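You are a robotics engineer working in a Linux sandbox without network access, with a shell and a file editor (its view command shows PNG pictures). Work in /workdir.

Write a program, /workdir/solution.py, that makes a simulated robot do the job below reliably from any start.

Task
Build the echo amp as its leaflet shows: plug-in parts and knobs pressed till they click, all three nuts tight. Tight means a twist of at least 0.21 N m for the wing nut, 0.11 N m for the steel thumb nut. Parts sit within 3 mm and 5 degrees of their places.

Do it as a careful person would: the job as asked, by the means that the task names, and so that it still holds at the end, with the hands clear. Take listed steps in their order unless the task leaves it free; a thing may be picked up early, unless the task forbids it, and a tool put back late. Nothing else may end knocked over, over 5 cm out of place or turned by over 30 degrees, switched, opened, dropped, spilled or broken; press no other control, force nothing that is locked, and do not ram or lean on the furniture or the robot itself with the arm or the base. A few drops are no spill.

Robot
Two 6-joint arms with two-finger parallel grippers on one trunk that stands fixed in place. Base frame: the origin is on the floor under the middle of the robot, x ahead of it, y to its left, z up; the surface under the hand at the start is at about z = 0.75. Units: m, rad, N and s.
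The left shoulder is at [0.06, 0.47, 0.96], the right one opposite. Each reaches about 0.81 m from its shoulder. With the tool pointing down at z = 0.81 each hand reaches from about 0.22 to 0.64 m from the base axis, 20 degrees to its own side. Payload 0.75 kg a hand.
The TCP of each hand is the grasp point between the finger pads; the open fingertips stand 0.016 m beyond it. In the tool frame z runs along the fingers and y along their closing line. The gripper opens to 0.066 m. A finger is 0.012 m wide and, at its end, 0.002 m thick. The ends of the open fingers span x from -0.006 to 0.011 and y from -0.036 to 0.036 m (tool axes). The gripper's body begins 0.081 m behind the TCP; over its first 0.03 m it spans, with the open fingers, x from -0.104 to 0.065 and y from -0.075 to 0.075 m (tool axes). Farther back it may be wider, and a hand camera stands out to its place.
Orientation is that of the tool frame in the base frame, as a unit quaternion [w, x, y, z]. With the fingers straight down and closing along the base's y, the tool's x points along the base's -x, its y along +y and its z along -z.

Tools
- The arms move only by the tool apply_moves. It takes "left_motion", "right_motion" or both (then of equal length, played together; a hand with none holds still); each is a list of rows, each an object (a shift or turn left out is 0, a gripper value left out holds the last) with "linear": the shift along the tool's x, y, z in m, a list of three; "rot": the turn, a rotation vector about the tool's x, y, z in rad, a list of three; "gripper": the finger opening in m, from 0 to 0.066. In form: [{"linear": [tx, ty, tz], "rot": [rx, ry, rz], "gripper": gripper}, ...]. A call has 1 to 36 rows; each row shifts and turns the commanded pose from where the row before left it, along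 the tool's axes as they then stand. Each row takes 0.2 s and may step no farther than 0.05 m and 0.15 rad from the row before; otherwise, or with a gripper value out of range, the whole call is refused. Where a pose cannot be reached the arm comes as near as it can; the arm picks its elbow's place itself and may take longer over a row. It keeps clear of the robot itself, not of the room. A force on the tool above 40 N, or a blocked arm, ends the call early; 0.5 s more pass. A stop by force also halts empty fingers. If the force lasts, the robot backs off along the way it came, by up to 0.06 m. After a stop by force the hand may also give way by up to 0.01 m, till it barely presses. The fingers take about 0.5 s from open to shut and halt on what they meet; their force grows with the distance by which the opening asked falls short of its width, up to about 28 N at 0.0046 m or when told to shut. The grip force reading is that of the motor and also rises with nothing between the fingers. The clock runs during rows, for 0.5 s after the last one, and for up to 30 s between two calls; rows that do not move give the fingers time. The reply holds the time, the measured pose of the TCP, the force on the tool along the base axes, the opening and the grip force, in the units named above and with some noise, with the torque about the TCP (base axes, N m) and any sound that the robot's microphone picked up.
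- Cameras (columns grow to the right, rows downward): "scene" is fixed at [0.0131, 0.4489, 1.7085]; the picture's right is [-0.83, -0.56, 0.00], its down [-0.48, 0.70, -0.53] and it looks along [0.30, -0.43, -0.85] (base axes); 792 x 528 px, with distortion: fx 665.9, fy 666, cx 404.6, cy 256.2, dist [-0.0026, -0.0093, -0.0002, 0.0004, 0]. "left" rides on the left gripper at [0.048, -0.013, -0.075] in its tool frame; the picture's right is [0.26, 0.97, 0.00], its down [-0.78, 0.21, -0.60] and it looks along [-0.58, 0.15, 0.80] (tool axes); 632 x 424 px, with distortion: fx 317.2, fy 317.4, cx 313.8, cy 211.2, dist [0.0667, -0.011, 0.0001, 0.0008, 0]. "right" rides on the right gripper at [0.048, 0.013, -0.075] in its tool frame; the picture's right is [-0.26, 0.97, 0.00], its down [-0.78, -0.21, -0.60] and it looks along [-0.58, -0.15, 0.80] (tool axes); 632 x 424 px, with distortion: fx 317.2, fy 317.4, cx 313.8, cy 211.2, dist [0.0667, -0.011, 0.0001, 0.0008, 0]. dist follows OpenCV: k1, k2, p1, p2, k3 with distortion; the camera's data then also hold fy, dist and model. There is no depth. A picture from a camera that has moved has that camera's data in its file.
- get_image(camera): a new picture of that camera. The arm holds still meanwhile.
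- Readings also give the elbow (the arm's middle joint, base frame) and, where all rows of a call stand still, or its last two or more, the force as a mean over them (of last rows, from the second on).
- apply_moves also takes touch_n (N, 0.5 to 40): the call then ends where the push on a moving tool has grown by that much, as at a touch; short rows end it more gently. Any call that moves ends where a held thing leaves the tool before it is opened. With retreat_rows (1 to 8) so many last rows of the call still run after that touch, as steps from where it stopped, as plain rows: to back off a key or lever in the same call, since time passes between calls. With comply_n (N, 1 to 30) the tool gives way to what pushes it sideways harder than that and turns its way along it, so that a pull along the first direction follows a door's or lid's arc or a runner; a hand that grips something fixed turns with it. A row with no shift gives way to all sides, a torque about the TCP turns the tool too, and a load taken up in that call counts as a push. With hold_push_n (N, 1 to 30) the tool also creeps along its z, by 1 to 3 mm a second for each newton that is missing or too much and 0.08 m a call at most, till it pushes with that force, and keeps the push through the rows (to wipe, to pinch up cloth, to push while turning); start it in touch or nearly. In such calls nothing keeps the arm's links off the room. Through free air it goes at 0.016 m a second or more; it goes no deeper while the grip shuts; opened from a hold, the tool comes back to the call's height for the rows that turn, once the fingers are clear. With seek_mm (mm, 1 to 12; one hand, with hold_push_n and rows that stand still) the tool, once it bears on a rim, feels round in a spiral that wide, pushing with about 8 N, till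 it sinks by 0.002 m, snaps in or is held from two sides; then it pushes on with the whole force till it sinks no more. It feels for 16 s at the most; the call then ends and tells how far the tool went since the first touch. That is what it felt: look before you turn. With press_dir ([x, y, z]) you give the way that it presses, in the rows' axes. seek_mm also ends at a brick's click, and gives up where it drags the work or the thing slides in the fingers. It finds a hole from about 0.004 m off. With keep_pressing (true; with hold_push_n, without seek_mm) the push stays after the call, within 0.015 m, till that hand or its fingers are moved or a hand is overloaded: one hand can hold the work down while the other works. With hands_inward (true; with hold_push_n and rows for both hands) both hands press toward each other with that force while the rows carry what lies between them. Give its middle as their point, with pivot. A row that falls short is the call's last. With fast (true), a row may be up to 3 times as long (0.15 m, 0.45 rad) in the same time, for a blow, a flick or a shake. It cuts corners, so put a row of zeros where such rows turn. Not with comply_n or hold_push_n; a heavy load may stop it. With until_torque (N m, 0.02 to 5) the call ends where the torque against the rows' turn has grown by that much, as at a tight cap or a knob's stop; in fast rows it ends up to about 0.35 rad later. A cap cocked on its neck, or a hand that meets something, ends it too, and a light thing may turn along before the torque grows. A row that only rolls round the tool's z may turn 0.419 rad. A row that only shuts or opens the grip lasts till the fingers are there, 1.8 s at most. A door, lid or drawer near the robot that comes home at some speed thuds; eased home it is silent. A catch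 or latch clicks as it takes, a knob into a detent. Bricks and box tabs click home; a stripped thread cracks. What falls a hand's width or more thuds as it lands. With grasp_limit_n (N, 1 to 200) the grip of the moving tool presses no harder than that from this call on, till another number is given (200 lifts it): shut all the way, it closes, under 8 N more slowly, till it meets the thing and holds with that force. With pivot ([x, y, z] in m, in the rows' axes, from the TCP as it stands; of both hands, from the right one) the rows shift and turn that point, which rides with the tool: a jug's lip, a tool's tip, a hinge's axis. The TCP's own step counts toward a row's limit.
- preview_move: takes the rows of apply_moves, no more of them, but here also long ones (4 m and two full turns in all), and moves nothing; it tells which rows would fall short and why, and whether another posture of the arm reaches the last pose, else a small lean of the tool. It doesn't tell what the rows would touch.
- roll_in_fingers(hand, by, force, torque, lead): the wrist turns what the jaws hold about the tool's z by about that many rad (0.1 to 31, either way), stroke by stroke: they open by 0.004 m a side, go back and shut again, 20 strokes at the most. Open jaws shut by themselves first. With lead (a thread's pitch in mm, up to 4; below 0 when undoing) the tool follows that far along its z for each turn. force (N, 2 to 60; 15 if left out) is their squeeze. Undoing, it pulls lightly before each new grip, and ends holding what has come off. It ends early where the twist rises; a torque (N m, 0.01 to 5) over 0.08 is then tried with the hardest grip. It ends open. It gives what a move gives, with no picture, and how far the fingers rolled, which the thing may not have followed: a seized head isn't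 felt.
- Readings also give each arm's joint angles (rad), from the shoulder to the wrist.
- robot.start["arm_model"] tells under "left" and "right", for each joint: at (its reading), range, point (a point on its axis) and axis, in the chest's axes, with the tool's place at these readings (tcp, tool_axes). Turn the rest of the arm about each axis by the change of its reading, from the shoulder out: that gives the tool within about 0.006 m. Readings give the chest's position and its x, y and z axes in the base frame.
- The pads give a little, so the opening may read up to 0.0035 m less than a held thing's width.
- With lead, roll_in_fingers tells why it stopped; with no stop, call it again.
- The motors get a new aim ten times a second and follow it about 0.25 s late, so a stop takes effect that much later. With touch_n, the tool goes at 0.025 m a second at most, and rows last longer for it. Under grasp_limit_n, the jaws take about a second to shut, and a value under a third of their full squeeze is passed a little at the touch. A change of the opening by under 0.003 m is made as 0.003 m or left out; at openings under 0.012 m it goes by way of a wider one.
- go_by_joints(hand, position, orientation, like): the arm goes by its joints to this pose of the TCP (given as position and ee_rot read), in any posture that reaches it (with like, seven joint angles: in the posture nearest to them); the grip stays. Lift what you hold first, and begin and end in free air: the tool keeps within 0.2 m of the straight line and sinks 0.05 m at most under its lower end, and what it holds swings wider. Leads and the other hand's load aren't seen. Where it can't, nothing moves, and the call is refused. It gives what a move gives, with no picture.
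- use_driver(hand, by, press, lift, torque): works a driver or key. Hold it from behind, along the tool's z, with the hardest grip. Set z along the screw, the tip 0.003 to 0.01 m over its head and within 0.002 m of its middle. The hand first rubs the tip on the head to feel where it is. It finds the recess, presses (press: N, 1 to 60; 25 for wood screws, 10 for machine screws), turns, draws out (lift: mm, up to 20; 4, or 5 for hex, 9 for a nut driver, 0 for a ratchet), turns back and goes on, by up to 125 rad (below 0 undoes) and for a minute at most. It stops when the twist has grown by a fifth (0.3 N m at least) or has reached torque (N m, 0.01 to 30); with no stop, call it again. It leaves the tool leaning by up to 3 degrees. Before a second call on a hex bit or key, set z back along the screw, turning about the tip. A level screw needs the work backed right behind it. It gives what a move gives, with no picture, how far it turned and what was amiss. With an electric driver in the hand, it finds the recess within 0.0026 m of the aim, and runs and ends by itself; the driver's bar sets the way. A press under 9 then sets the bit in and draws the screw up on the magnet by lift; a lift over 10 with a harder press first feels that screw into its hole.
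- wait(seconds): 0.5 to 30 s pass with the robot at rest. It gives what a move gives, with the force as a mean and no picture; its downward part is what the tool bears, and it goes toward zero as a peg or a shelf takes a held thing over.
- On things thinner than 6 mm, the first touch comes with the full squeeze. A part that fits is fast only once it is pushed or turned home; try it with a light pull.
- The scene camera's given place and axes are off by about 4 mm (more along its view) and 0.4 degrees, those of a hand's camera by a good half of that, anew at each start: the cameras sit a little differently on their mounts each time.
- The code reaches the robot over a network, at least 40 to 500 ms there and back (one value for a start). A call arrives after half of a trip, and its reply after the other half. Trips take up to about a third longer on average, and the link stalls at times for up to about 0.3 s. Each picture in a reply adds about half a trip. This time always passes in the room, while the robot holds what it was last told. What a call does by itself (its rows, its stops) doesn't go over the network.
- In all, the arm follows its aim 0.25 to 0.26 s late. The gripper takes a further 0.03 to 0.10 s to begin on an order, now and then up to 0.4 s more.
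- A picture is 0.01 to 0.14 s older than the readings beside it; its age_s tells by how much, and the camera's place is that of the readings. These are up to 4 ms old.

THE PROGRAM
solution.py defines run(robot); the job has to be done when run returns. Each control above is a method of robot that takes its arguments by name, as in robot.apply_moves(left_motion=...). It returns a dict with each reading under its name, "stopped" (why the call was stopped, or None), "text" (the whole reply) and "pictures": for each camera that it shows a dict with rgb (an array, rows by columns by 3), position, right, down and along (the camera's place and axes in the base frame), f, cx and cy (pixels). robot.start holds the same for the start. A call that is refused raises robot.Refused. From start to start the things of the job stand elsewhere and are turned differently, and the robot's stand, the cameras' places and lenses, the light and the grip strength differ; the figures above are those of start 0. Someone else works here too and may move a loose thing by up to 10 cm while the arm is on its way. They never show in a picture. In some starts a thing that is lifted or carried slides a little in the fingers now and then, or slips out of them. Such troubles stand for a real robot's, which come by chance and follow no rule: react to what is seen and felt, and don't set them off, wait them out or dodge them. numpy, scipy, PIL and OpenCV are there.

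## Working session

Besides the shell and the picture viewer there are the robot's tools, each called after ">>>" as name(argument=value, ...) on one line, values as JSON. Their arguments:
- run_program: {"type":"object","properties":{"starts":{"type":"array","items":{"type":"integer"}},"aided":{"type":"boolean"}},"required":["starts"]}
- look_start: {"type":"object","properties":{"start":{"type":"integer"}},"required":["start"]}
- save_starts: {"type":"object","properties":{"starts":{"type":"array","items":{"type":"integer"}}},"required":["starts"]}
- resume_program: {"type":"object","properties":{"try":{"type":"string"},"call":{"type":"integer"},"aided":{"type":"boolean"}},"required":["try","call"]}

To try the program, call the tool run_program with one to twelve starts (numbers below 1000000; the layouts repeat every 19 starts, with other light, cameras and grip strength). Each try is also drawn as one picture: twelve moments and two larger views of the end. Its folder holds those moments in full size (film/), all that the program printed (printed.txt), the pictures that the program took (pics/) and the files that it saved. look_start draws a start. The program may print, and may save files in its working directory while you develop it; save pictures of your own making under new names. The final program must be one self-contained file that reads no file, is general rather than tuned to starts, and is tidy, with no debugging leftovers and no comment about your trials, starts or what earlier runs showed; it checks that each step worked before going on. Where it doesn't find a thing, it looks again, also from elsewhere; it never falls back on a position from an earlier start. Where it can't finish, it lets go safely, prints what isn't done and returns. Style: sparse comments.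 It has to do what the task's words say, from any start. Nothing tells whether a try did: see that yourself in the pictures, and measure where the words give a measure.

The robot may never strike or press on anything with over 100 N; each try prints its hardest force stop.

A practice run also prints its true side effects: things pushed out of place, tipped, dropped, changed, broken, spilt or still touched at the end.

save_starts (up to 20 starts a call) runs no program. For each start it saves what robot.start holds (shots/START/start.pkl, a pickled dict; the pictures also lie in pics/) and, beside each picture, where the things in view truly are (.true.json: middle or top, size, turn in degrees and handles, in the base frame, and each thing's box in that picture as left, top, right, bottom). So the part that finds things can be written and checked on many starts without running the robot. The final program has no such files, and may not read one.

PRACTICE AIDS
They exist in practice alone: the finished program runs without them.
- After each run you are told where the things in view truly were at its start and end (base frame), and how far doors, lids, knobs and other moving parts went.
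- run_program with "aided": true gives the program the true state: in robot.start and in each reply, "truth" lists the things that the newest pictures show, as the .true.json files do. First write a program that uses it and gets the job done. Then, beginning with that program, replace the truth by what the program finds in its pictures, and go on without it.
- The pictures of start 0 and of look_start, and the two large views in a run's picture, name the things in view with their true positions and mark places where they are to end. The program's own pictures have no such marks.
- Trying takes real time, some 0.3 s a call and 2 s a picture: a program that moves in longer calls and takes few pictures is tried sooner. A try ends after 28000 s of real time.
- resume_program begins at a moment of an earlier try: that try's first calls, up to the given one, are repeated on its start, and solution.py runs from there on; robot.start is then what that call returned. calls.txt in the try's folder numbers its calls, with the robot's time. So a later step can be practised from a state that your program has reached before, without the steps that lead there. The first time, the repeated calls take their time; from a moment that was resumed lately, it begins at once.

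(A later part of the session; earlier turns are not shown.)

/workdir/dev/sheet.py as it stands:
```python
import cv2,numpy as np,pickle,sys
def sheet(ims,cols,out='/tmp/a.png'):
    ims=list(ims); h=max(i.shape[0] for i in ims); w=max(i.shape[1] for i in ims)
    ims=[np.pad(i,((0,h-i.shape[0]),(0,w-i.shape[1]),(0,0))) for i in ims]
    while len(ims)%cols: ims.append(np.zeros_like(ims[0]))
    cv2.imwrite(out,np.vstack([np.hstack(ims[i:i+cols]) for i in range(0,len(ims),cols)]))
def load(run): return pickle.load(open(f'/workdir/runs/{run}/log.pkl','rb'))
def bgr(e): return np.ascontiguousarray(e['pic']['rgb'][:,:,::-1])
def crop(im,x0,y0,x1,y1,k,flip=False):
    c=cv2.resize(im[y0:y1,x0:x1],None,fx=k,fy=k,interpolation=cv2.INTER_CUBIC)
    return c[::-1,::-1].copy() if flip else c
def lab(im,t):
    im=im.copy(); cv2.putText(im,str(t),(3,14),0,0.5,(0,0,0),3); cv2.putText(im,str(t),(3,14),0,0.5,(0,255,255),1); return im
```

```bash
cd /workdir/dev; cat src/p6_room.py src/p7_find.py src/p8_world.py
```

```text
# ---------------------------------------------------------------- room to move

def skin(near, far, pace):
    """Points on the sides of a frustum between two rectangles (z, x from, x to, y from, y to)."""
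    points = []
    for z, x0, x1, y0, y1 in np.linspace(near, far, int(abs(far[0] - near[0]) / pace) + 2):
        points += [(x, y, z) for x in np.linspace(x0, x1, int((x1 - x0) / pace) + 2) for y in (y0, y1)]
        points += [(x, y, z) for y in np.linspace(y0, y1, int((y1 - y0) / pace) + 2)[1:-1] for x in (x0, x1)]
    return np.array(points)


def block(x0, x1, y0, y1, z0, z1, pace=11):
    axes = [np.linspace(a, b, int((b - a) / pace) + 2) for a, b in ((x0, x1), (y0, y1))]
    return np.r_[[(x, y, z1) for x in axes[0] for y in axes[1]], skin((z0, x0, x1, y0, y1), (z1, x0, x1, y0, y1), 22)]


TIP_POINTS = skin((16, -3, 9, 0, 2.3), (-15, -13, 16, 0, 15.5), 3.5)
SHANK_POINTS = np.r_[skin(FINGER[1], FINGER[2], 7), skin(FINGER[2], FINGER[3], 12)]
BODY_POINTS = np.r_[block(-20, 32, -75, 75, -110, -78), block(40, 66, -27, 27, -95, -68),
                    block(-104, -60, -22, 22, -135, -88), block(-40, 40, -40, 40, -230, -110, 40)]
TRUNK = ((120, -600, 600), (155, -600, -340), (155, 340, 600))
TIGHT, EASY, WIDE = (1, 3, 7), (4, 8, 14), (14, 14, 22)


class Room:
    """A height map of the table and what stands on it, also grown sideways by some margins."""

    CORNER, SIZE = np.array([100, -900]), (850, 1700)

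    def __init__(self, ground, bodies):
        self.maps = {0: ground.copy()}
        for x, y0, y1 in TRUNK:
            self.stamp(self.maps[0], np.array([(0, y0, 1100), (x, y0, 1100), (x, y1, 1100), (0, y1, 1100)]))
        for shape, T in bodies:
            for hull in shape.hulls:
                self.stamp(self.maps[0], apply(T, hull))
        grown = self.maps[0]
        for margin in range(1, max(WIDE) + 1):
            grown = cv2.dilate(grown, cv2.getStructuringElement(cv2.MORPH_CROSS if margin % 2 == 0 else cv2.MORPH_RECT, (3, 3)))
            if margin in TIGHT + EASY + WIDE:
                self.maps[margin] = grown

    @classmethod
    def stamp(cls, heights, points):
        cells = np.clip((points[:, :2] - cls.CORNER).round().astype(np.int32), 0, np.array(cls.SIZE) - 1)
        low, high = cells.min(0), cells.max(0) + 1
        mask = np.zeros(high - low, np.uint8)
        cv2.fillConvexPoly(mask, cv2.convexHull(np.ascontiguousarray((cells - low)[:, ::-1])), 1)
        patch = heights[low[0]:high[0], low[1]:high[1]]
        np.maximum(patch, mask * np.float32(points[:, Z].max()), out=patch)

    @classmethod
    def cells(cls, points):
        return tuple(np.clip((points[..., k] - cls.CORNER[k] + 0.5).astype(np.int32), 0, cls.SIZE[k] - 1) for k in (X, Y))

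    def above(self, poses, points, margin):
        """For each pose, how far the lowest of its points stays above the map."""
        poses = poses.astype(np.float32)
        placed = points.astype(np.float32) @ np.swapaxes(poses[:, :3, :3], 1, 2) + poses[:, None, :3, 3]
        return (placed[..., Z] - self.maps[margin][self.cells(placed)]).min(1)

    def clearance(self, poses, opening, margins):
        """For each tool pose, how far the hand could still sink."""
        least = self.above(poses, BODY_POINTS, margins[2]) - margins[2]
        for side in (-1, 1):
            fingers = shifted(poses, side * np.reshape(opening, (-1, 1)) / 2 * poses[:, :3, Y])
            for points, margin, spare in ((TIP_POINTS, margins[0], -1.5), (SHANK_POINTS, margins[1], margins[1])):
                least = np.minimum(least, self.above(fingers, points * (1, side, 1), margin) - spare)
        return least

    def free_radius(self, points):
        """How far these points are from the nearest thing or table edge."""
        radii = cv2.distanceTransform((self.maps[0] == TABLE_Z).astype(np.uint8), cv2.DIST_L2, 3)
        return radii[self.cells(points)]

    def opening(self, T, width):
        """The widest handy opening round a thing of this width."""
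        for slack, margins in ((9, EASY), (7, EASY), (5, EASY), (5, TIGHT), (4, TIGHT)):
            if self.clearance(T[None], opening_for(width, slack), margins)[0] >= 0:
                return opening_for(width, slack)
        return opening_for(width, 3)


def opening_for(width, slack):
    return np.minimum(66.0, width + 2 * slack)


def grasp_costs(room, arm, poses, widths, lean_cost):
    """How awkward each tool pose is for this arm; infinite where it is out of reach or room."""
    shape, poses = poses.shape[:-2], poses.reshape(-1, 4, 4)
    widths, lean = np.broadcast_to(widths, shape).ravel(), np.pi - tilt_of(poses)
    cost = np.full(len(poses), np.inf)
    left = np.nonzero((lean < 56 * DEG) & (np.abs(poses[:, Z, Y]) < 0.15))[0]
    spare = np.minimum(arm.spare_reach(poses[left]), arm.spare_reach(raised(poses[left], 40)) + 2)
    left, spare = left[spare > 14], spare[spare > 14]
    cost[left] = lean_cost * (lean[left] / (16 * DEG)) ** 2 + 2 * np.maximum(1 - spare / 50, 0) ** 2
    for slack, margins, fine in ((7, EASY, 1.0), (4, EASY, 2.0), (3, TIGHT, np.inf)):
        if len(left):
            left = left[room.clearance(poses[left], opening_for(widths[left], slack), margins) < 0]
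            cost[left] += fine
    return cost.reshape(shape)


def hoisted(arm, T, height, drawn_in):
    """T lifted to a height and drawn toward the shoulder as far as the reach asks, or farther."""
    T = raised(T, max(height - T[Z, 3], 0))
    wrist = apply(T, (0, 0, -HAND_LENGTH)) - arm.shoulder
    most = np.sqrt(max((STRETCH - 15) ** 2 - wrist[Z] ** 2, 1)) - drawn_in
    return shifted(T, -np.r_[unit(wrist[:2]), 0] * max(norm(wrist[:2]) - most, 0))


def route(room, arm, goal, opening, cargo):
    """Joint angles that lead to the goal over everything; cargo holds points of what the hand carries."""
    start, best = arm.T, (-np.inf, None)
    for height, drawn_in in itertools.product((0, 850, 890, 930, 980, 1040), (0, 120)):
        A, B = hoisted(arm, start, height, drawn_in), hoisted(arm, goal, height, drawn_in)
        if min(arm.spare_reach(A), arm.spare_reach(B)) < -10:
            continue
        a, b = arm.joints(A), arm.joints(B)
        path = arm.line(start, A) + list(np.linspace(a, b, int(np.abs(b - a).max() / 0.04) + 2)) + arm.line(B, goal)
        poses = shifted(chain(np.array(path) + arm.bend(a))[0], arm.shoulder)
        away = np.minimum(*(np.maximum(norm((poses - end)[:, :2, 3]), 100 * norm((poses - end)[:, :3, :3]).max(1))
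                            for end in (start, goal)))
        spare = np.inf
        for chosen, margins, rise in ((away > 20, WIDE, 22), ((away > 6) & (away <= 20), EASY, 8)):
            if chosen.any():
                spare = min(spare, room.clearance(poses[chosen], opening, margins).min() - rise)
                if len(cargo):
                    spare = min(spare, room.above(poses[chosen], cargo, margins[1]).min() - rise)
        if spare > best[0]:
            best = spare, (arm.line(start, A, 40) if A is not start else []) + [a, b] + arm.line(B, goal, 40)
        if spare > 0:
            break
    if best[0] < -15:
        raise Failed("no free way for the arm")
    return best[1]


# ---------------------------------------------------------------- finding things

PACE = 2.0
CLUTTER = 12.0
PLAN = np.stack(np.meshgrid(np.arange(240, 800, PACE), np.arange(-800, 700, PACE), indexing="ij"), -1).astype(np.float32)


def resemblance(shades, shape):
    """How much shades look like a body, and how much they speak against its edge being near."""
    strange, like = strangeness(shades), likeness(shades, shape.colour)
    return strange * like, strange * (0.35 + 0.65 * like if shape.colour[3] > 0 else like)


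class Scan:
    """A view that is searched for things not yet known. It leaves out what known bodies cover."""

    def __init__(self, view, bodies):
        self.view, self.shades, self.bodies = view, shade(view.image), []
        self.open = 1 - cv2.dilate(view.cover([]), np.ones((9, 9))).astype(np.float32)
        self.leave_out(bodies)

    def leave_out(self, bodies):
        self.bodies += bodies
        self.open *= 1 - cv2.dilate(self.view.cover(bodies), np.ones((5, 5)))

    def plan(self, height):
        """The picture laid over the table's plan at this height: which cells it shows, and their shades."""
        camera, lens = np.float32(self.view.camera), self.view.lens
        drop, way = camera[Z, 3] - np.float32(TABLE_Z + height), PLAN - camera[:2, 3]
        local = way @ camera[:2, :3] - drop * camera[Z, :3]
        steep = way[..., X] ** 2 + way[..., Y] ** 2 < (1.5 * drop) ** 2
        seen = steep & (np.maximum(np.abs(local[..., X]), 1.5 * np.abs(local[..., Y])) < 1.1 * local[..., Z])
        pixels = np.full(PLAN.shape, -9, np.float32)
        pixels[seen] = lens.project(local[seen])
        shown = sample(self.open, pixels) > 0.99
        return shown, sample(self.shades, pixels)[shown]

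    def window(self, shape, T, widen):
        """A coarse grid of pixels round a body, with their shades and whether they are open."""
        middle = apply(inverse(self.view.camera), apply(T, shape.middle))
        pace = max(1.0, shape.radius * self.view.lens.focal[0] / middle[Z] / 18)
        half = int(widen * shape.radius * self.view.lens.focal[0] / middle[Z] / pace) + 4
        pixels = pixel_grid(*(u + pace * np.arange(-half, half + 1) for u in self.view.lens.project(middle)))
        return pixels, sample(self.shades, pixels), sample(self.open, pixels)

    def stencil(self, shape, T, rays):
        """The body's colours in a window, its silhouette and a band round that."""
        _, index, colours = self.view.render(rays.reshape(-1, 3), [(shape, T)])
        inside = np.float32(index >= 0).reshape(rays.shape[:2])
        band = cv2.dilate(inside, np.ones((7, 7))) - cv2.dilate(inside, np.ones((3, 3)))
        return colours.reshape(*inside.shape, 4), inside, band

    def slide(self, shape, poses):
        """Shifts each pose along the table to where its silhouette fits best. Returns merits and poses."""
        pixels, shades, shown = self.window(shape, poses[0], 1.9)
        edge = len(pixels) // 5
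        rays = self.view.rays(pixels[edge:-edge, edge:-edge])
        own, clutter = (np.float32(values * shown) for values in resemblance(shades, shape))
        found = []
        for T in poses:
            colours, inside, band = self.stencil(shape, T, rays)
            weight = np.float32(inside * (0.25 + likeness(shade(colours), shape.colour)))
            merits = [cv2.matchTemplate(a, b, cv2.TM_CCORR) for a, b in
                      ((own, weight), (shown, weight), (clutter, band), (shown, band))]
            merits = merits[0] / (0.7 * merits[1] + 0.3 * weight.sum() + 1) - merits[2] / (merits[3] + 0.2 * band.sum() + 1)
            middle, best = apply(T, shape.middle), np.unravel_index(merits.argmax(), merits.shape)
            pixel = self.view.project(middle) + pixels[best] - pixels[edge, edge]
            found.append((merits.max(), shifted(T, self.view.on_level(pixel, middle[Z]) - middle)))
        return found

    def judge(self, shape, T):
        """How well the body explains its pixels, and how much of it is in sight."""
        pixels, shades, shown = self.window(shape, T, 1.05)
        colours, inside, band = self.stencil(shape, T, self.view.rays(pixels))
        strange = strangeness(shades)
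        agreement = np.where(colours[..., 3] > 0, 0.3 + 0.7 * strange, strange) * likeness(shades, colours)
        clutter = resemblance(shades, shape)[1]
        merit = np.average(agreement, weights=inside * shown + 1e-6) - np.average(clutter, weights=band * shown + 1e-6)
        return merit, (inside * shown).sum() / (inside.sum() + 1)

    def sharpness(self, shape, T):
        """How good a look this view gives of the body."""
        middle = apply(T, shape.middle)
        if not self.view.shows(middle):
            return 0.0
        pixels, _, shown = self.window(shape, T, 1.05)
        inside = self.stencil(shape, T, self.view.rays(pixels))[1]
        in_sight, size = (inside * shown).sum() / (inside.sum() + 1), np.sqrt(inside.sum()) * norm(pixels[0, 1] - pixels[0, 0])
        return in_sight ** 3 * size * unit(self.view.camera[:3, 3] - middle)[Z]


def seeds(scans, kind, allowed, count):
    """Points of the table where a patch of the body's colour and size shows."""
    shape, sums = kind.shape, np.zeros((3, *PLAN.shape[:2]), np.float32)
    for scan in scans:
        shown, shades = scan.plan(kind.perch + apply(kind.rests[-1], shape.heart)[Z])
        sums[:, shown] += (*resemblance(shades, shape), np.ones(len(shades)))
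    size = 0.3 * np.sqrt(np.sort(shape.high - shape.low)[1:].prod()) / PACE
    own, clutter = (cv2.GaussianBlur(sums[k], (0, 0), sigma) / (cv2.GaussianBlur(sums[2], (0, 0), sigma) + 0.2)
                    for k, sigma in ((0, size), (1, 2.2 * size)))
    merit = allowed * own * (1 - clutter) ** 3
    peaks = np.argwhere((merit == cv2.dilate(merit, np.ones((7, 7)))) & (merit > 0.005))
    return [np.r_[PLAN[i, j], TABLE_Z] for i, j in sorted(peaks, key=lambda peak: -merit[tuple(peak)])[:count]]


def best_scans(scans, shape, T, count):
    sharpness = np.array([scan.sharpness(shape, T) for scan in scans])
    return [k for k in np.argsort(-sharpness)[:count] if sharpness[k] > 0.15 * sharpness.max()]


def half_turned(T, shape):
    middle = apply(T, shape.middle)
    return shifted(spin(np.pi) @ shifted(T, -middle), middle)


def examine(scans, shape, T, cov):
    """Fits a guess to these views. Returns its merit and its pose."""
    for scan in scans:
        fit = scan.view.track(shape, T, cov, scan.bodies, 14 if shape.radius > 50 else 6)
        if fit.share > 0.45:
            T, cov = fit.T, np.linalg.inv(np.linalg.inv(cov) + 0.1 * fit.share ** 8 * fit.info)
    rows = []
    for scan in scans:
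        fit = scan.view.track(shape, T, spread(1.5, 0.7), scan.bodies)
        rows.append((*scan.judge(shape, fit.T), fit.share))
    colours, in_sight, edges = np.transpose(rows)
    examine.last = np.round((colours.mean(), edges.mean(), in_sight.sum()), 2)
    return (colours + edges) @ in_sight ** 2 / (in_sight @ in_sight + 0.15), T


def find(scans, kind, allowed, count, cov):
    """The best candidates for a kind of part, as merit and pose."""
    shape, leads, found = kind.shape, [], []

    def best_of(near, poses):
        return max(((*examine(near, shape, T, cov), examine.last) for T in poses), key=first)

    for point in seeds(scans, kind, allowed, count if shape.radius > 50 else 4 * count + 4):
        poses = shifted(kind.poses, point + kind.perch * UP)
        near = [scans[k] for k in best_scans(scans, shape, poses[0], 4)]
        guesses = [sorted(scan.slide(shape, poses), key=first, reverse=True)[:3] for scan in near[:2]]
        if guesses and max(guess[0][0] for guess in guesses) > 0:
            leads.append((best_of(near, [guess[0][1] for guess in guesses])[0], near, [T for _, T in sum(guesses, [])]))
    for _, near, poses in sorted(leads, key=first, reverse=True)[:count]:
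        best = best_of(near, poses)
        for _ in range(3 if best[0] > 0.5 else 0):
            rest = kind.resting(best[1])
            near = [scans[k] for k in best_scans(scans, shape, rest, 4)] or near
            before, best = best[0], best_of(near, [rest, half_turned(rest, shape)] if len(kind.turns) == 1 else [rest])
            if best[0] < before + 0.04:
                break
        found.append(best)
    return sorted(found, key=first, reverse=True)


def morph(cells, operation, size):
    disc = cv2.getStructuringElement(cv2.MORPH_ELLIPSE, (int(size / PACE) | 1,) * 2)
    return cv2.morphologyEx(cells.astype(np.uint8), operation, disc) > 0


def patch_areas(cells):
    """For each marked cell, the area of the patch that it belongs to."""
    _, labels, stats, _ = cv2.connectedComponentsWithStats(cells.astype(np.uint8))
    return cells * stats[labels, cv2.CC_STAT_AREA] * PACE ** 2


def relief(scans, bodies):
    """Heights over the plan of what is no part of the kit: low clutter, the leaning leaflet and the wall."""
    shown, bare = np.zeros((2, *PLAN.shape[:2]))
    for scan in scans:
        cells, shades = scan.plan(2)
        shown[cells] += 1
        bare[cells] += 1 - strangeness(shades)
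    areas = patch_areas(morph(bare > 0.5 * shown, cv2.MORPH_OPEN, 26))
    clear = np.argwhere(areas > 0.15 * areas.max())
    table, known = np.zeros((2, *PLAN.shape[:2]), np.uint8)
    cv2.fillConvexPoly(table, cv2.convexHull(clear[:, ::-1].astype(np.int32)), 1)
    for shape, T in bodies:
        corners = (apply(T, np.vstack(shape.hulls))[:, :2] - PLAN[0, 0]) / PACE
        cv2.fillConvexPoly(known, cv2.convexHull(corners[:, ::-1].round().astype(np.int32)), 1)
    odd = patch_areas((bare < 0.3 * shown) & (table > 0) & ~morph(known, cv2.MORPH_DILATE, 8)) > 50
    tall = odd & morph(morph(odd, cv2.MORPH_OPEN, 66), cv2.MORPH_DILATE, 30)
    behind = np.maximum.accumulate(tall & (PLAN[..., X] > 400), axis=0).cumsum(0) * PACE
    heights = np.where(table > 0, TABLE_Z + CLUTTER * odd, TABLE_Z - 1)
    heights = np.maximum(heights, (behind > 0) * (TABLE_Z + np.minimum(CLUTTER + behind / 0.215, 320)))
    heights[int(np.percentile(clear[:, 0], 99)):] = 1500
    return heights.astype(np.float32)


# ---------------------------------------------------------------- the table and its things

LYING = np.diag(np.r_[1, 1, 0.3, 0.6 * DEG, 0.6 * DEG, 3 * DEG] ** 2)
PROPPED = spread((1, 1, 3), (2, 2, 3))
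UNCALIBRATED = spread((15, 15, 12), (4, 4, 6))
ROUGH = spread((6, 6, 1.5), (0.5, 0.5, 8))
SLIDE = spread(0.5, 0.7)
SLIPPED = spread((3, 3, 3), (5, 5, 3))
NUDGED = spread((4, 4, 0.3), (0.5, 0.5, 6))
SET_DOWN = spread((1.5, 1.5, 0.3), (0.4, 0.4, 3))
SEATED = spread((0.6, 0.6, 0.2), (0.25, 0.25, 1))
REGRASP = 3.0
IN_HAND = spread((1.5, 0.6, 1.0), (1, 2, 1.5))
FINGERS = {side: finger_shape(side, 0) for side in (-1, 1)}
FINGER_COVERS = {side: finger_shape(side, 1.0) for side in (-1, 1)}


class Thing(Frame):
    def __init__(self, kalman, kind, T, cov):
        super().__init__(kalman, None, T, cov)
        self.kind, self.shape, self.name, self.mounted = kind, kind.shape, kind.name, kind is CHASSIS
        self.top_known = not kind.badge

    @property
    def middle(self):
        return apply(self.T, self.shape.middle)


class Site:
    """Where a part belongs: on which other site, how high above its seat it enters, and which points must line up."""

    def __init__(self, kind, under, place, entry=0.0, keys=((0, 0, 0),), play=0.6, clicks=False, torque=0.0):
        self.kind, self.under, self.local, self.entry = kind, under, pose(place), entry
        self.keys, self.play, self.clicks, self.torque = np.array(keys, float), play, clicks, torque
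        self.part, self.done = None, False

    @property
    def base(self):
        return self.under.part

    @property
    def T(self):
        return (self.base or self.under).T @ self.local

    def miss(self, thing):
        """How far the thing's key points are off sideways, and how high above the seat."""
        off = apply(inverse(self.T) @ thing.T, self.keys) - self.keys
        return norm(off[:, :2]).max(), off[:, Z].mean()


def leaflet(chassis):
    """The sites in the order of the leaflet's steps."""
    def socket(kind, x, y, *_, **options):
        return Site(kind, main, (x, y, 1.6), 4.7, clicks=True, **options)

    root = Site(CHASSIS, None, (0, 0, 0))
    root.part = chassis
    tone = Site(TONE, root, (0, -46, 30), 4.5, [(-71, 6, 0), (71, 6, 0)], 0.7)
    main = Site(MAIN, root, (34, 30, 17.1), 4.5, [(-53, -22, 0), (53, -22, 0)], 0.7)
    return [Site(RING, root, (*POST, 7), 46), Site(DISC, root, (*POST, 33), 20),
            Site(WING, root, (*POST, 41.7), 11.3, torque=0.21), tone, main,
            socket(FUSE, *SOCKETS["fuse"]), socket(RELAY, *SOCKETS["relay"]), *(socket(CAP, *at) for at in CAP_SOCKETS),
            socket(SINK, *SOCKETS["sink"], keys=[(-20, 0, 0), (20, 0, 0)]),
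            socket(BLUE_MODULE, *SOCKETS["blue"]), socket(RED_MODULE, *SOCKETS["red"]),
            Site(HOOD, root, (0, 0, 7), 15.4, [(*at, 0) for at in STUDS], 0.9),
            *(Site(NUT, root, (*at, 61), 11, torque=0.11) for at in STUDS),
            *(Site(KNOB, tone, (x, 0, 33), 12, clicks=True) for x, _ in SHAFTS)]


class World:
    """The table with its things, as far as the cameras have shown them."""

    def __init__(self, robot):
        self.robot, self.kalman, self.things = robot, Filter(), []
        self.arms = [Arm(robot, self.kalman, name) for name in HANDS]
        self.ground, self.searched = np.full(Room.SIZE, TABLE_Z, np.float32), PLAN[..., X] < 660

    def other(self, arm):
        return self.arms[arm is self.arms[0]]

    def add(self, kind, T, cov):
        self.things.append(Thing(self.kalman, kind, T, cov))
        return self.things[-1]

    def all_of(self, kind):
        return [thing for thing in self.things if thing.kind is kind]

    def loose(self):
        return [thing for thing in self.things if not thing.mounted and not thing.parent]

    def bodies(self, without=()):
        return [(thing.shape, thing.T) for thing in self.things if thing not in without]

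    def marks(self):
        """The big parts of the amp, by which the hand finds its bearings."""
        return [thing for thing in self.things if thing.kind in (CHASSIS, MAIN, TONE, HOOD) and thing.mounted]

    def room(self, without=()):
        return Room(self.ground, [(t.shape, t.T) for t in self.things if t not in without and t.parent not in self.arms])

    def view(self, arm, picture=None):
        picture = picture or arm.picture()
        tool = inverse(arm.camera.local)
        own = [(FINGER_COVERS[side], tool @ pose((0, side * arm.gap / 2, 0))) for side in (-1, 1)]
        view = View(picture, arm.camera.T, own, arm.gain)
        arm.gain = view.gain
        return view

    def fit(self, view, H, shape, T, others, doubt=0):
        cov = self.kalman.doubt(H) + doubt
        J = view.jacobian(apply(T, shape.middle)[None], T[:3, 3])[0]
        reach = min(3 * np.sqrt(np.linalg.eigvalsh(J @ cov @ J.T).max()), 45)
        return view.track(shape, T, cov, others, reach if reach > 4 else 0)

    def accept(self, view, arm, H, T, fit, floor):
        soften = np.linalg.inv(np.eye(6) + fit.info @ floor)
        self.kalman.update(H, soften @ fit.info, soften @ (fit.info @ twist_between(T, fit.T) + fit.pull))
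        view.camera = arm.camera.T

    def measure(self, view, arm, thing, doubt=None, least=0.55):
        """Fits a known thing to the picture and, if it matches, learns from that. With doubt, it may have shifted."""
        if not view.shows(thing.middle, thing.shape.radius):
            return False
        T, others = thing.T, [(t.shape, t.T) for t in self.things if t is not thing]
        H = thing.against(arm.camera)
        thing.fit = fit = self.fit(view, H, thing.shape, T, others)
        if doubt is not None and fit.share < 0.9:
            wider = self.fit(view, H, thing.shape, T, others, doubt)
            if wider.share > max(fit.share + 0.08, 0.55):
                thing.loosen(doubt)
                thing.fit = fit = wider
        if fit.share < (0.4 if thing is arm.held else least) or fit.count < 15:
            return False
        size, ray = thing.shape.radius, thing.middle - view.camera[:3, 3]
        floor = spread(0.12, 0.15 / size / DEG)
        floor[:3, :3] += np.outer(ray, ray) * (0.2 / size) ** 2
        self.accept(view, arm, H, T, fit, floor)
        return True

    def measure_fingers(self, arm, picture=None):
        view = self.view(arm, picture)
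        view.own = []
        for side in (-1, 1):
            T = arm.T @ pose((0, side * arm.gap / 2, 0))
            H = arm.against(arm.camera, T[:3, 3])
            fit = self.fit(view, H, FINGERS[side], T, [])
            if fit.share > 0.6:
                self.accept(view, arm, H, T, fit, spread(0.3, 0.3))

    def look(self, arm, *things, doubt=None):
        """Measures these things in a new picture. Tells whether the last one, which may have shifted, was seen."""
        view = self.view(arm)
        for thing in things[:-1]:
            self.measure(view, arm, thing)
        return self.measure(view, arm, things[-1], doubt)

    def recall(self, shot):
        """The view of an earlier picture, from where its camera is now believed to have been."""
        arm, reply, picture = shot
        arm.take_in(reply)
        arm.moved_to(camera_pose(picture) @ inverse(arm.mount))
        return self.view(arm, picture)

    def scans(self, shots, without=()):
        return [Scan(self.recall(shot), self.bodies(without)) for shot in shots]

    def sightings(self, shots):
        """Guesses at the chassis in single pictures of an arm whose errors are still unknown, the best first."""
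        found = []
        for shot in shots:
            scan = Scan(self.recall(shot), [])
            found += [(merit, T, shot) for merit, T, _ in find([scan], CHASSIS, PLAN[..., X] < 640, 2, UNCALIBRATED)[:1]]
            if found and found[-1][0] > 1.25:
                break
        return sorted((guess for guess in found if guess[0] > 0.75), key=lambda guess: -guess[0])

    def anchor(self, shots):
        """Finds the chassis, and by it the arms' largest errors."""
        found = [self.sightings([shot for shot in shots if shot[0] is arm]) for arm in self.arms]
        pairs = [(a, b) for a, b in itertools.product(*found) if norm(twist_between(a[1], b[1]) * (1, 1, 1, 0, 0, 250)) < 120]
        if not pairs:
            raise Failed("the chassis is not in sight")
        pair = max(pairs, key=lambda pair: pair[0][0] + pair[1][0])
        chassis = self.add(CHASSIS, CHASSIS.resting(pair[0][1]), spread((60, 60, 1), (0.1, 0.1, 20)))
        for _, T, shot in pair:
            view, arm = self.recall(shot), shot[0]
            H = chassis.against(arm.camera)
            fit = view.track(chassis.shape, chassis.T, self.kalman.doubt(H), start=T)
            self.accept(view, arm, H, chassis.T, fit, spread(1, 0.5))
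        self.study(shots, chassis)

    def study(self, shots, thing):
        """Measures a thing in all these pictures, the surest ones first."""
        for least in (0.8, 0.7, 0.55):
            shots = [shot for shot in shots if not self.measure(self.recall(shot), shot[0], thing, least=least)]

    def discover(self, shots, scans, kind):
        """Adds the missing things of a kind that the scans show."""
        count, cov, line = KIT[kind] - len(self.all_of(kind)), PROPPED if kind.perch else LYING, ""
        for merit, T, *dbg in find(scans, kind, self.searched, count + 2, cov + ROUGH):
            middle = apply(T, kind.shape.middle)
            if all(norm(middle - thing.middle) > 12 for thing in self.things):
                line += f" {merit:.2f}" + "*" * int(count and merit > 0.85)
                if count and merit > 0.85:
                    count -= 1
                    thing = self.add(kind, kind.resting(T), cov + ROUGH * (1, 1, 0, 0, 0, 1))
                    best = best_scans(scans, kind.shape, T, 3) if kind.shape.radius < 50 else range(len(shots))
                    self.study([shots[k] for k in best], thing)
                    for scan in scans:
                        scan.leave_out([(thing.shape, thing.T)])
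        print("|" + kind.name[:4] + line if line else "", end="")

    def chart(self, scans):
        """Maps what stands on the table besides the kit."""
        heights = relief(scans, self.bodies())
        self.searched = (heights >= TABLE_Z) & (heights <= TABLE_Z + CLUTTER)
        cells = [np.clip((Room.CORNER[k] + np.arange(Room.SIZE[k]) - PLAN[0, 0, k]) / PACE + 0.5, 0, PLAN.shape[k] - 1)
                 for k in (X, Y)]
        self.ground = heights[np.ix_(*(axis.astype(int) for axis in cells))]
        for thing in self.things:
            if thing in self.loose() and thing.kind.perch > 2 and thing.place[Z] > TABLE_Z + 2:
                Room.stamp(self.ground, apply(thing.T, thing.shape.footprint(-6 if thing.kind is MAIN else 4)))

    def review(self, shots):
        """Forgets the loose things that are no longer where they were."""
        for thing in self.marks():
            self.study(shots, thing)
        scans = self.scans(shots, self.loose())
        for thing in self.loose():
            seen = [self.measure(self.recall(shots[k]), shots[k][0], thing, SET_DOWN, 0.65)
                    for k in best_scans(scans, thing.shape, thing.T, 4)]
            if seen and np.mean(seen) < 0.5:
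                print("   gone", thing.name, seen)
                self.things.remove(thing)

    def take_stock(self, shots):
        """Finds the kit in the pictures of a tour, the large parts first, as they teach the arms' errors."""
        if not self.things:
            self.anchor(shots)
        else:
            self.review(shots)
        for kind in self.missing():
            if kind.shape.radius > 50:
                self.discover(shots, self.scans(shots), kind)
        scans = self.scans(shots)
        self.chart(scans)
        for kind in self.missing():
            self.discover(shots, scans, kind)
        self.chart(scans)

    def missing(self):
        return [kind for kind, count in KIT.items() if len(self.all_of(kind)) < count]
```

```bash
cd /workdir/dev; cat src/p9_bench.py src/pA_job.py; cat t18.py sv.py
```

```text
# ---------------------------------------------------------------- handling things

YAWS = spin(np.arange(24) * np.pi / 12)
# Tool poses, from a point, that show the point at a slant between the open fingers.
PEEKS = np.array([pose(R=DOWN @ about(Y, lean * DEG)) @ pose((back, 0, -height))
                  for lean in LEANS for back, height in ((55, 50), (70, 85))])


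class Bench(World):
    """The arms' skills at the table."""

    def travel(self, arm, goal, opening=None):
        if not self.other(arm).parked:
            self.park(self.other(arm))
        arm.parked = False
        self.steer(arm, goal, opening)

    def park(self, arm):
        side = np.sign(arm.shoulder[Y])
        self.steer(arm, pose((330, side * 480, 980), about(Z, -side * 0.3) @ DOWN))
        arm.parked = True

    def steer(self, arm, goal, opening=None):
        cargo = apply(arm.held.local, arm.held.shape.points) if arm.held else np.zeros((0, 3))
        path = route(self.room(), arm, goal, max(arm.gap, opening or 0), cargo)
        motions = np.diff([arm.exact_joints()] + path, axis=0)
        path = [q + trail(motion) for q, motion in zip(path, motions) if np.abs(motion).max() > 0.004]
        if path and arm.follow(path + [path[-1]])["stopped"]:
            raise Failed("the arm was stopped on its way")
        if opening is not None and abs(opening - arm.opening) > 0.5:
            arm.grip(opening)
        arm.lead = np.zeros(6)

    def settle(self, arm, goal, sideways, upward):
        for _ in range(5):
            arm.land(goal)
            miss = apply(arm.T, PINCH) - apply(goal, PINCH)
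            if norm(miss[:2]) < sideways and abs(miss[Z]) < upward:
                break

    def find_top(self, thing):
        """Looks at an end of a lying part to learn which end is its top."""
        tools = shifted(YAWS[:, None] @ PEEKS, thing.middle).reshape(-1, 4, 4)
        room, costs, votes = self.room([thing]), [], []
        for arm in self.arms:
            ways = (tools @ arm.camera.local)[:, :3, 3] - thing.middle
            sight = thing.middle + np.linspace(0.15, 1, 30)[:, None, None] * ways
            hidden = (sight[..., Z] < room.maps[4][room.cells(sight)]).any(0)
            costs.append(grasp_costs(self.room(), arm, raised(tools, -10), 52, 0.1) + 9 * hidden + norm(ways) / 40
                         + 8 * (1 - np.abs(unit(ways) @ thing.T[:3, Z])))
        costs = np.array(costs)
        for _ in range(4):
            a, k = np.unravel_index(costs.argmin(), costs.shape)
            costs[a, norm(tools[:, :3, 3] - tools[k, :3, 3]) < 35] += 3
            arm = self.arms[a]
            self.travel(arm, tools[k], 66)
            if (arm.camera.place - thing.middle) @ thing.T[:3, Z] < 0:
                thing.local, votes = half_turned(thing.local, thing.shape), [-vote for vote in votes]
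            view = self.view(arm)
            if not self.measure(view, arm, thing, NUDGED):
                raise Failed(f"the {thing.name} is not where it was")
            marked, plain = (shade(sample(view.image, view.project(apply(thing.fit.T, points))[None])[0].mean(0))
                             for points in thing.kind.badge)
            silver = shade(SILVER) - shade(thing.shape.colour)
            votes.append((marked - plain) @ silver / (silver @ silver) - 0.24)
            self.note(view, arm, f"top {thing.name} {np.round(votes, 2)} {thing.fit.share:.2f}")
            if abs(sum(votes)) > 0.12:
                break
        if sum(votes) < 0:
            thing.local = half_turned(thing.local, thing.shape)
        thing.top_known = True

    def take(self, arm, thing, grip, width):
        start = thing.middle

        def goal():
            return thing.T @ grip

        def check():
            if not self.look(arm, thing, doubt=NUDGED) or norm(thing.middle - start) > 12:
                raise Failed(f"the {thing.name} is not where it was")

        self.travel(arm, raised(goal(), 42), self.room([thing]).opening(goal(), width))
        check()
        arm.land(raised(goal(), 14))
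        check()
        self.settle(arm, goal(), 1.0, 0.8)
        off = twist_between(np.eye(4), inverse(arm.T) @ goal())
        arm.grip(0)
        if not max(width - 4.5, 0.6 * width) < arm.gap < width + 2:
            raise Failed(f"the grip missed the {thing.name}")
        thing.reset(arm, nudged(np.eye(4), off * (1, 0, 1, 0, 1, 0)) @ inverse(grip), IN_HAND)
        arm.held, arm.load, arm.width = thing, thing.kind.weight, width

    def check_grip(self, arm, *marks):
        """Measures how the held thing lies in the fingers."""
        thing = arm.held
        thing.loosen(SLIDE)
        if arm.gap < 0.5 * arm.width or not self.look(arm, *marks, thing, doubt=SLIPPED):
            raise Failed(f"the {thing.name} is not in the fingers as it was")

    def let_go(self, arm, parent):
        thing, arm.held, arm.load = arm.held, None, 0.0
        thing.attach(parent)
        arm.grip(self.room([thing]).opening(arm.T, arm.width))
        arm.rise(35)

    def set_down(self, arm, T):
        thing = arm.held

        def goal(height):
            return raised(T @ inverse(thing.local), height)

        self.travel(arm, goal(25))
        self.check_grip(arm)
        arm.land(goal(4))
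        arm.sink(thing.place[Z] - T[Z, 3] + 1)
        self.let_go(arm, None)
        thing.reset(None, T, SET_DOWN)
        if not self.look(arm, thing, doubt=NUDGED):
            raise Failed(f"the {thing.name} did not stay as it was set down")

    def drag(self, arm, goal):
        """Pulls what the hand grips along the table till the tool is at the goal."""
        lead = np.zeros(6)
        for _ in range(10):
            way = twist_between(arm.T, goal)
            if norm(way[:2]) < 5:
                break
            q = arm.joints(nudged(arm.T, way * min(1, 20 / norm(way[:2]))))
            arm.go(q + lead)
            lead = np.clip(lead + 0.6 * (q - arm.exact_joints()), -0.1, 0.1)
        arm.go(arm.exact_joints())

    def haul(self, chassis, goal):
        """Slides the chassis over the table."""
        costs = self.costs(self.room([chassis]), CHASSIS, [chassis.T, goal], 0.3).sum(0)[..., 0] + CHASSIS.widths / 10
        a, g = np.unravel_index(costs.argmin(), costs.shape)
        if np.isinf(costs.min()):
            raise Failed("the chassis is out of reach")
        arm = self.arms[a]
        self.take(arm, chassis, CHASSIS.grips[g], CHASSIS.widths[g])
        for _ in range(8):
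            chassis.loosen(SLIDE + NUDGED / 4)
            way = twist_between(chassis.T, goal) if self.look(arm, chassis, doubt=NUDGED) else np.zeros(6)
            print("   haul", arm.name, way[:3].round(), (way[3:] / DEG).round(1), round(arm.gap, 1))
            if norm(way[:2]) < 7:
                break
            self.drag(arm, nudged(chassis.T, way * min(1, 45 / norm(way[:2]))) @ inverse(chassis.local))
        self.let_go(arm, None)
        chassis.reset(None, CHASSIS.resting(chassis.T), spread((3, 3, 1), (0.1, 0.1, 2)))
        if not self.look(arm, chassis, doubt=NUDGED):
            raise Failed("the chassis is not where it was left")

    def spots(self, room, thing, goal):
        """Free places to set a thing down, for either arm and between the two, and how cramped they are."""
        grid = np.array([(x, y, TABLE_Z) for x in range(290, 640, 10) for y in range(-520, 530, 10)])
        free = room.free_radius(grid) - thing.shape.radius
        far = np.array([norm(grid[:, :2] - arm.shoulder[:2]) for arm in self.arms])
        detour = norm(grid - thing.place) + norm(grid - goal)
        merits = [np.minimum(free, 90) - 0.5 * np.maximum(np.abs(d - 420) - 50, 0) - 0.05 * detour for d in far]
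        merits += [np.minimum(free, 40) - 0.5 * np.maximum(far[k], 650) - np.maximum(far[1 - k], 560) for k in (0, 1)]
        merits += [np.minimum(free, 55) - np.maximum(far.max(0), 570)]
        chosen, left = [], free > 12
        for merit in merits + merits:
            if left.any():
                chosen.append(np.where(left, merit, -np.inf).argmax())
                left &= norm(grid - grid[chosen[-1]]) > 25
        return grid[chosen], np.maximum(50 - free[chosen], 0) / 20

    def costs(self, room, kind, poses, lean_cost):
        """Grasp costs by pose, arm, grip and symmetric turn of the part."""
        tools = np.reshape(poses, (-1, 1, 1, 4, 4)) @ kind.turns @ kind.grips[:, None]
        return np.stack([grasp_costs(room, arm, tools, kind.widths[:, None], lean_cost) for arm in self.arms], 1)

    def plan(self, thing, site):
        """The arm and grip to take a thing with, and where to set it down first. With no site, it is only put aside."""
        kind, room = thing.kind, self.room([thing])
        here = self.costs(room, kind, thing.T, 0.3)[0]
        direct = np.full(here.shape[:2], np.inf)
        if site:
            direct = self.costs(room, kind, site.T, 1e3 if site.torque else 1.0)[0].min(-1)
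        onward = direct
        if (here.min(-1) + direct).min() > REGRASP:
            spots, cramped = self.spots(room, thing, site.T[:3, 3] if site else thing.place)
            poses = shifted(kind.poses, spots[:, None]).reshape(-1, 4, 4)
            there = self.costs(room, kind, poses, 0.3) + np.repeat(cramped / 2, len(kind.poses))[:, None, None, None]
            detour = np.repeat(norm(spots - thing.place) / 400, len(kind.poses))
            for _ in range(4):
                beyond = (there.min(-1) + onward).min((1, 2)) if site else detour
                through = there + REGRASP + beyond[:, None, None, None]
                onward = np.minimum(direct, through.min((0, 3), initial=np.inf))
        total = here + onward[..., None]
        a, g, turn_index = np.unravel_index(total.argmin(), total.shape)
        if total.min() > 100:
            raise Failed(f"no way to bring the {thing.name} to its place")
        stop = None
        if direct[a, g] > onward[a, g]:
            k, other_turn = np.unravel_index(through[:, a, g].argmin(), through[:, a, g].shape)
            stop = poses[k] @ kind.turns[other_turn]
        self.total = total.min()
        return self.arms[a], g, kind.turns[turn_index], stop

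    def lift(self, thing, site):
        """Picks a thing up and, if it needs another grip, sets it down. Returns the arm that still holds it."""
        if not thing.top_known and tilt_of(thing.T) > 1:
            self.find_top(thing)
        arm, g, turned, stop = self.plan(thing, site)
        thing.local = thing.local @ turned
        self.take(arm, thing, thing.kind.grips[g], thing.kind.widths[g])
        arm.rise(20)
        self.check_grip(arm)
        if stop is None:
            return arm
        self.set_down(arm, stop)
        return None

    def fetch(self, thing, site):
        """Gets the thing into a hand that can bring it to its site. Returns that arm."""
        for _ in range(7):
            arm = self.lift(thing, site)
            if arm:
                return arm
        raise Failed(f"the {thing.name} could not be regrasped")

    def enter(self, arm, site):
        """Lines the held part up over its site and lowers it in, feeling around if it does not go."""
        thing, marks = arm.held, self.marks()
        tools = site.T @ site.kind.turns @ inverse(thing.local)
        awkward = grasp_costs(self.room(), arm, tools, arm.width, 1.0)
        roll = joints_for(shifted(tools, -arm.shoulder))[0][:, 5]
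        site.local = site.local @ site.kind.turns[(np.minimum(awkward, 50) + 0.1 * np.abs(roll + 1.5 * (site.torque > 0))).argmin()]

        def goal(height, side=(0, 0)):
            return shifted(site.T @ inverse(thing.local), (*side, site.entry + height))

        self.travel(arm, goal(60 if thing.kind is HOOD else 25))
        self.check_grip(arm, *marks)
        for attempt in range(9):
            side = 0.45 * np.sqrt(max(attempt - 1, 0)) * about(Z, 2.4 * attempt)[:2, X]
            for landing in range(5):
                arm.land(goal(3, side))
                if not landing:
                    self.check_grip(arm, *marks)
                off = apply(thing.T, site.keys) - apply(goal(3, side) @ thing.local, site.keys)
                if norm(off[:, :2]).max() < site.play * (1 + landing / 5):
                    break
            before = site.miss(thing)
            arm.sink(site.miss(thing)[1] - site.entry + 4.5)
            print("   enter", attempt, landing, np.round(before, 2), np.round(site.miss(thing), 2))
            if site.miss(thing)[1] < site.entry - 2.2:
                return
        raise Failed(f"the {thing.name} does not go in")

    def press(self, arm, point, forces):
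        """Bears down harder and harder till a click is heard or something gives."""
        q, level = arm.aim, arm.place[Z]
        for force in forces:
            if "snap" in arm.heard or arm.place[Z] < level - 2.5:
                break
            stopped = arm.go(q + arm.lean_on(-force * UP, point))["stopped"]
            print("   press", force, arm.force, round(arm.place[Z] - level, 1), arm.heard)
            if stopped:
                return
        arm.go(q)

    def insert(self, thing, site):
        """Brings a part to its site. A nut is left in the fingers, on the start of its thread."""
        arm = self.fetch(thing, site)
        arm.heard = ""
        self.enter(arm, site)
        site.part, thing.mounted = thing, True
        if site.torque:
            arm.sink(site.miss(thing)[1] - 4)
            return
        arm.sink(site.miss(thing)[1] + 0.5)
        if site.clicks:
            self.press(arm, thing.place, (7, 10, 13, 16))
        else:
            arm.go(arm.aim + arm.lean_on(-3 * UP, thing.place))
        print("   seat", np.round(site.miss(thing), 2))
        self.let_go(arm, site.base)
        thing.reset(site.base, site.local @ spin(yaw_of(inverse(site.T) @ thing.T)), SEATED)
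        seen = self.look(arm, *self.marks(), thing, doubt=SLIPPED)
        sideways, height = site.miss(thing)
        print("   left", seen, np.round(site.miss(thing), 2))
        site.done = "snap" in arm.heard if site.clicks else seen and sideways < 2.5 and height < 2

    def push_home(self, site):
        """Presses on the top of a part that stands in its socket, with the fingertips."""
        thing, kind = site.part, site.kind
        top = thing.shape.high[Z] * UP
        grips = (kind.turns[:, None] @ kind.grips[kind.widths == kind.widths.max()]).reshape(-1, 4, 4)
        grips = shifted(grips, top - (grips @ (PINCH[X], 0, TIP, 1))[:, :3])
        room, tools = self.room([thing]), thing.T @ grips
        costs = np.array([grasp_costs(room, arm, tools, -3, 2.0) + 0.01 * norm((tools - arm.T)[:, :3, Y]) + arm.parked
                          for arm in self.arms])
        a, g = np.unravel_index(costs.argmin(), costs.shape)
        arm, grip = self.arms[a], grips[g]
        self.travel(arm, raised(thing.T @ grip, 25), 0 if kind.widths.max() < 22 else 12)
        self.look(arm, *self.marks(), thing)
        self.settle(arm, raised(thing.T @ grip, 4), 1.2, 2)
        arm.heard = ""
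        arm.sink(4.5)
        self.press(arm, apply(thing.T, top), (10, 14, 18, 21, 24, 27))
        arm.rise(30)
        site.done = "snap" in arm.heard

    def screw(self, site):
        """Turns a nut home in strokes. A wing nut is tight at its torque, a round one once the fingers have slipped on it."""
        nut, winged = site.part, site.kind is WING
        arm = nut.parent
        height, free, firm = 5.0, [], 0
        for stroke in range(28):
            start, idle = arm.aim, np.mean(free) if free else 0.1
            torques = arm.twist(idle, 1.45 * site.torque if winged else np.inf, np.inf if winged else 0.055)
            free += list(torques + idle) if stroke in (1, 2, 3) else []
            firm += stroke > 3 and (torques[-1] > 1.45 * site.torque if winged else torques[-3:].mean() > 0.055)
            seated = site.local @ pose((0, 0, max(height - 0.45, 0)), about(Z, yaw_of(inverse(site.T) @ nut.T)))
            nut.reset(site.base, seated, spread((0.5, 0.5, 0.6), (0.3, 0.3, 15 if winged else 1)))
            arm.held = None
            arm.grip(42 if winged else 26)
            self.look(arm, *self.marks(), nut)
            arm.go(start)
            self.look(arm, *self.marks(), nut)
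            height = site.miss(nut)[1]
            print("   stroke", stroke, np.round(site.miss(nut), 1), round(idle, 3), (torques * 100).round(), firm)
            if firm >= (2 if winged else 3) and height < 1.2:
                arm.rise(35)
                site.done = True
                return
            heading = yaw_of(arm.T) + (wrap(yaw_of(nut.T) - yaw_of(arm.T), np.pi) if winged else 0)
            R = about(Z, heading + np.pi) @ DOWN
            goal = pose(nut.place + (TIP + (4.5 if winged else 3.8) - height) * UP - 2.5 * R[:, X], R)
            self.settle(arm, goal, 1.0, 0.7)
            arm.grip(0)
            nut.attach(arm)
        raise Failed(f"the {nut.name} does not tighten")


# ---------------------------------------------------------------- the job

# Where a hand goes to survey its side of the table: x, y, z, yaw and lean in degrees.
TOUR = ([(320, 120, 1090, 0, 8)] + [(270, y, 960, 0, 0) for y in (20, 190, 360, 520)]
        + [(400, y, 950, 0, 12) for y in (450, 250, 70)]
        + [(480, y, 970, 90, 18) for y in (130, 250, 370)] + [(480, y, 970, -90, 18) for y in (400, 280, 160)])


class Job(Bench):
    def __init__(self, robot):
        super().__init__(robot)
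        self.sites, self.tours = [], 0

    def survey(self):
        """Tours the table with both hand cameras, each time along another way, till the whole kit is found."""
        for _ in range(3):
            shots, offset = [], about(Z, 2.4 * self.tours) @ (30, 0, -15) * (self.tours > 0)
            self.tours += 1
            for arm in self.arms:
                side = np.sign(arm.shoulder[Y])
                for x, y, z, yaw, lean in TOUR:
                    R = about(Y, -lean * DEG) @ about(Z, side * (yaw + offset[Y] / 2) * DEG) @ DOWN
                    self.travel(arm, pose((x, side * y, z) + offset, R), 66)
                    shots.append((arm, arm.reply, arm.picture()))
            self.keep(shots)
            try:
                self.take_stock(shots)
            finally:
                for arm in self.arms:
                    arm.call("wait", seconds=0.5)
            if not self.missing():
                return
        raise Failed("not found: " + ", ".join(kind.name for kind in self.missing()))

    def berth(self, chassis):
        """The shift of the chassis that brings its sites best into reach, and the loose things in its way."""
        shifts = np.array([(x, y, 0) for x in range(-220, 50, 10) for y in range(-150, 160, 10)], float)
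        way = np.linspace(0, 1, 13)[:, None, None, None] * shifts[:, None]
        small = [thing for thing in self.loose() if thing.kind.perch < 2 and thing.kind is not HOOD]
        free = self.room(small + [chassis]).free_radius(apply(chassis.T, chassis.shape.footprint(0, 24)) + way).min(2)
        cost = np.where((free[2:] >= np.clip(free[0] - 1, 2, 10)).all(0) | ~shifts.any(1), 0, np.inf)
        cost += norm(shifts) / 80 + np.maximum(16 - free[-1], 0) / 8 + 0.7 * shifts.any(1)
        hinders = []
        for thing in small:
            points = apply(inverse(chassis.T), apply(thing.T, thing.shape.points[::4]) - way)
            gap = (np.abs(points[..., :2]) - chassis.shape.high[:2]).max(-1).min(2)
            hinders.append((gap < np.minimum(gap[0] - 1, 12)).any(0) | (gap[-1] < (30 if thing.kind in (NUT, KNOB) else 14)))
            cost += (3 if thing.kind is TONE else 1) * hinders[-1]
        for site in self.sites:
            options = []
            for arm in self.arms:
                far = norm((site.T[:3, 3] + shifts - arm.shoulder)[:, :2]) + 20 * (site.kind is HOOD)
                handed = min(norm((thing.place - arm.shoulder)[:2]) for thing in self.all_of(site.kind)) > 700
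                options.append((np.maximum(far - 550, 0) / 30) ** 2 + 50 * (site.torque > 0) * (far > 580)
                               + handed * (1.5 + site.kind.shape.radius / 25))
            cost += np.min(options, 0)
        best = cost.argmin()
        print("   berth", shifts[best], round(cost[best], 1), "stay", round(cost[~shifts.any(1)][0], 1),
              [thing.name for thing, hinder in zip(small, hinders) if hinder[best]])
        return shifts[best], [thing for thing, hinder in zip(small, hinders) if hinder[best]]

    def make_room(self):
        """Clears the way and slides the chassis to where both hands reach it."""
        chassis = self.all_of(CHASSIS)[0]
        for _ in range(3):
            shift, hindrances = self.berth(chassis)
            ground, lane = self.ground.copy(), raised(chassis.T, 0.5)
            Room.stamp(self.ground, np.vstack([apply(T, chassis.shape.footprint(20)) for T in (lane, shifted(lane, shift))]))
            try:
                for thing in hindrances:
                    self.lift(thing, None)
            finally:
                self.ground = ground
            if not shift.any():
                return
            self.haul(chassis, shifted(chassis.T, shift))

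    def fill(self, site):
        if not site.part:
            spare = [thing for thing in self.loose() if thing.kind is site.kind]
            places = [other.T[Y, 3] for other in self.sites if other.kind is site.kind and not other.part]
            self.insert(sorted(spare, key=lambda thing: thing.place[Y])[sorted(places).index(site.T[Y, 3])], site)
        if site.torque:
            self.screw(site)
        elif site.clicks and not site.done:
            self.push_home(site)
        if not site.done:
            raise Failed(f"the {site.kind.name} is not home")

    def recover(self):
        """Frees the hands and finds out anew where the things are."""
        for arm in self.arms:
            thing = arm.held
            if thing and not thing.mounted:
                self.things.remove(thing)
                arm.held, arm.load = None, 0.0
            if not arm.parked:
                arm.grip(min(arm.gap + 10, 66))
                arm.rise(45)
        self.survey()

    def insist(self, step, *arguments):
        for _ in range(4):
            try:
                return step(*arguments)
            except Failed as trouble:
                print(f"Trouble: {trouble}.")
                self.recover()
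        raise Failed("it keeps going wrong")

    def build(self):
        for arm in self.arms:
            self.measure_fingers(arm, self.robot.start["pictures"][arm.name])
        self.survey()
        self.sites = leaflet(self.all_of(CHASSIS)[0])
        self.insist(self.make_room)
        for site in self.sites:
            self.insist(self.fill, site)
        for arm in self.arms:
            self.park(arm)


from t11 import *
from sheet import sheet,lab
def draw(b,room=None,extra=()):
    m=(room or b.room()).maps[0];im=np.full(m.shape+(3,),255,np.uint8);im[m<750]=170
    k=m>750;im[k]=cv2.applyColorMap(np.clip((m[k]-750)*2.5+20,0,255).astype(np.uint8),cv2.COLORMAP_JET)[:,0]
    for pts in extra: cv2.polylines(im,[(pts[:,:2]-Room.CORNER)[:,::-1].round().astype(np.int32)],True,(0,0,0),2)
    return cv2.resize(im[100:700,150:1600][::-1,::-1],None,fx=.4,fy=.4,interpolation=cv2.INTER_AREA)
def dump(b,f):
    for t in b.things: t.fit=None
    with open(f,'wb') as f: p=P(f);p.robot=b.robot;p.dump(b)
if __name__=='__main__':
  for n in sys.argv[1:]:
    b,shots,truth=prep(n);t0=time.time();b.take_stock(shots)
    print('\n  ',n,chk(b,truth,[CHASSIS,*KIT]),len(b.things),round(time.time()-t0));dump(b,f'/tmp/all{n}.state')
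from devkit import *
from sheet import sheet,lab
def load(n):
    start,log=pickle.load(open(sorted(glob.glob(f'/workdir/runs/*_start{n}/survey.pkl'))[-1],'rb'))
    for p in list(start['pictures'].values())+[e['pic'] for e in log]: p['rgb']=cv2.imdecode(p['rgb'],1)
    return start,log
if __name__=='__main__':
    import sys
    start,log=load(sys.argv[1])
    sheet([lab(cv2.resize(e['pic']['rgb'][:,:,::-1],None,fx=.45,fy=.45,interpolation=cv2.INTER_AREA),i) for i,e in enumerate(log)],6)
    seen={}
    for e in log:
        for t in e['truth']: seen[(t['name'],tuple(t['centre']))]=t
    for t in seen.values():
        if not kind_of(t['name']): print({k:v for k,v in t.items() if k!='box'})
```

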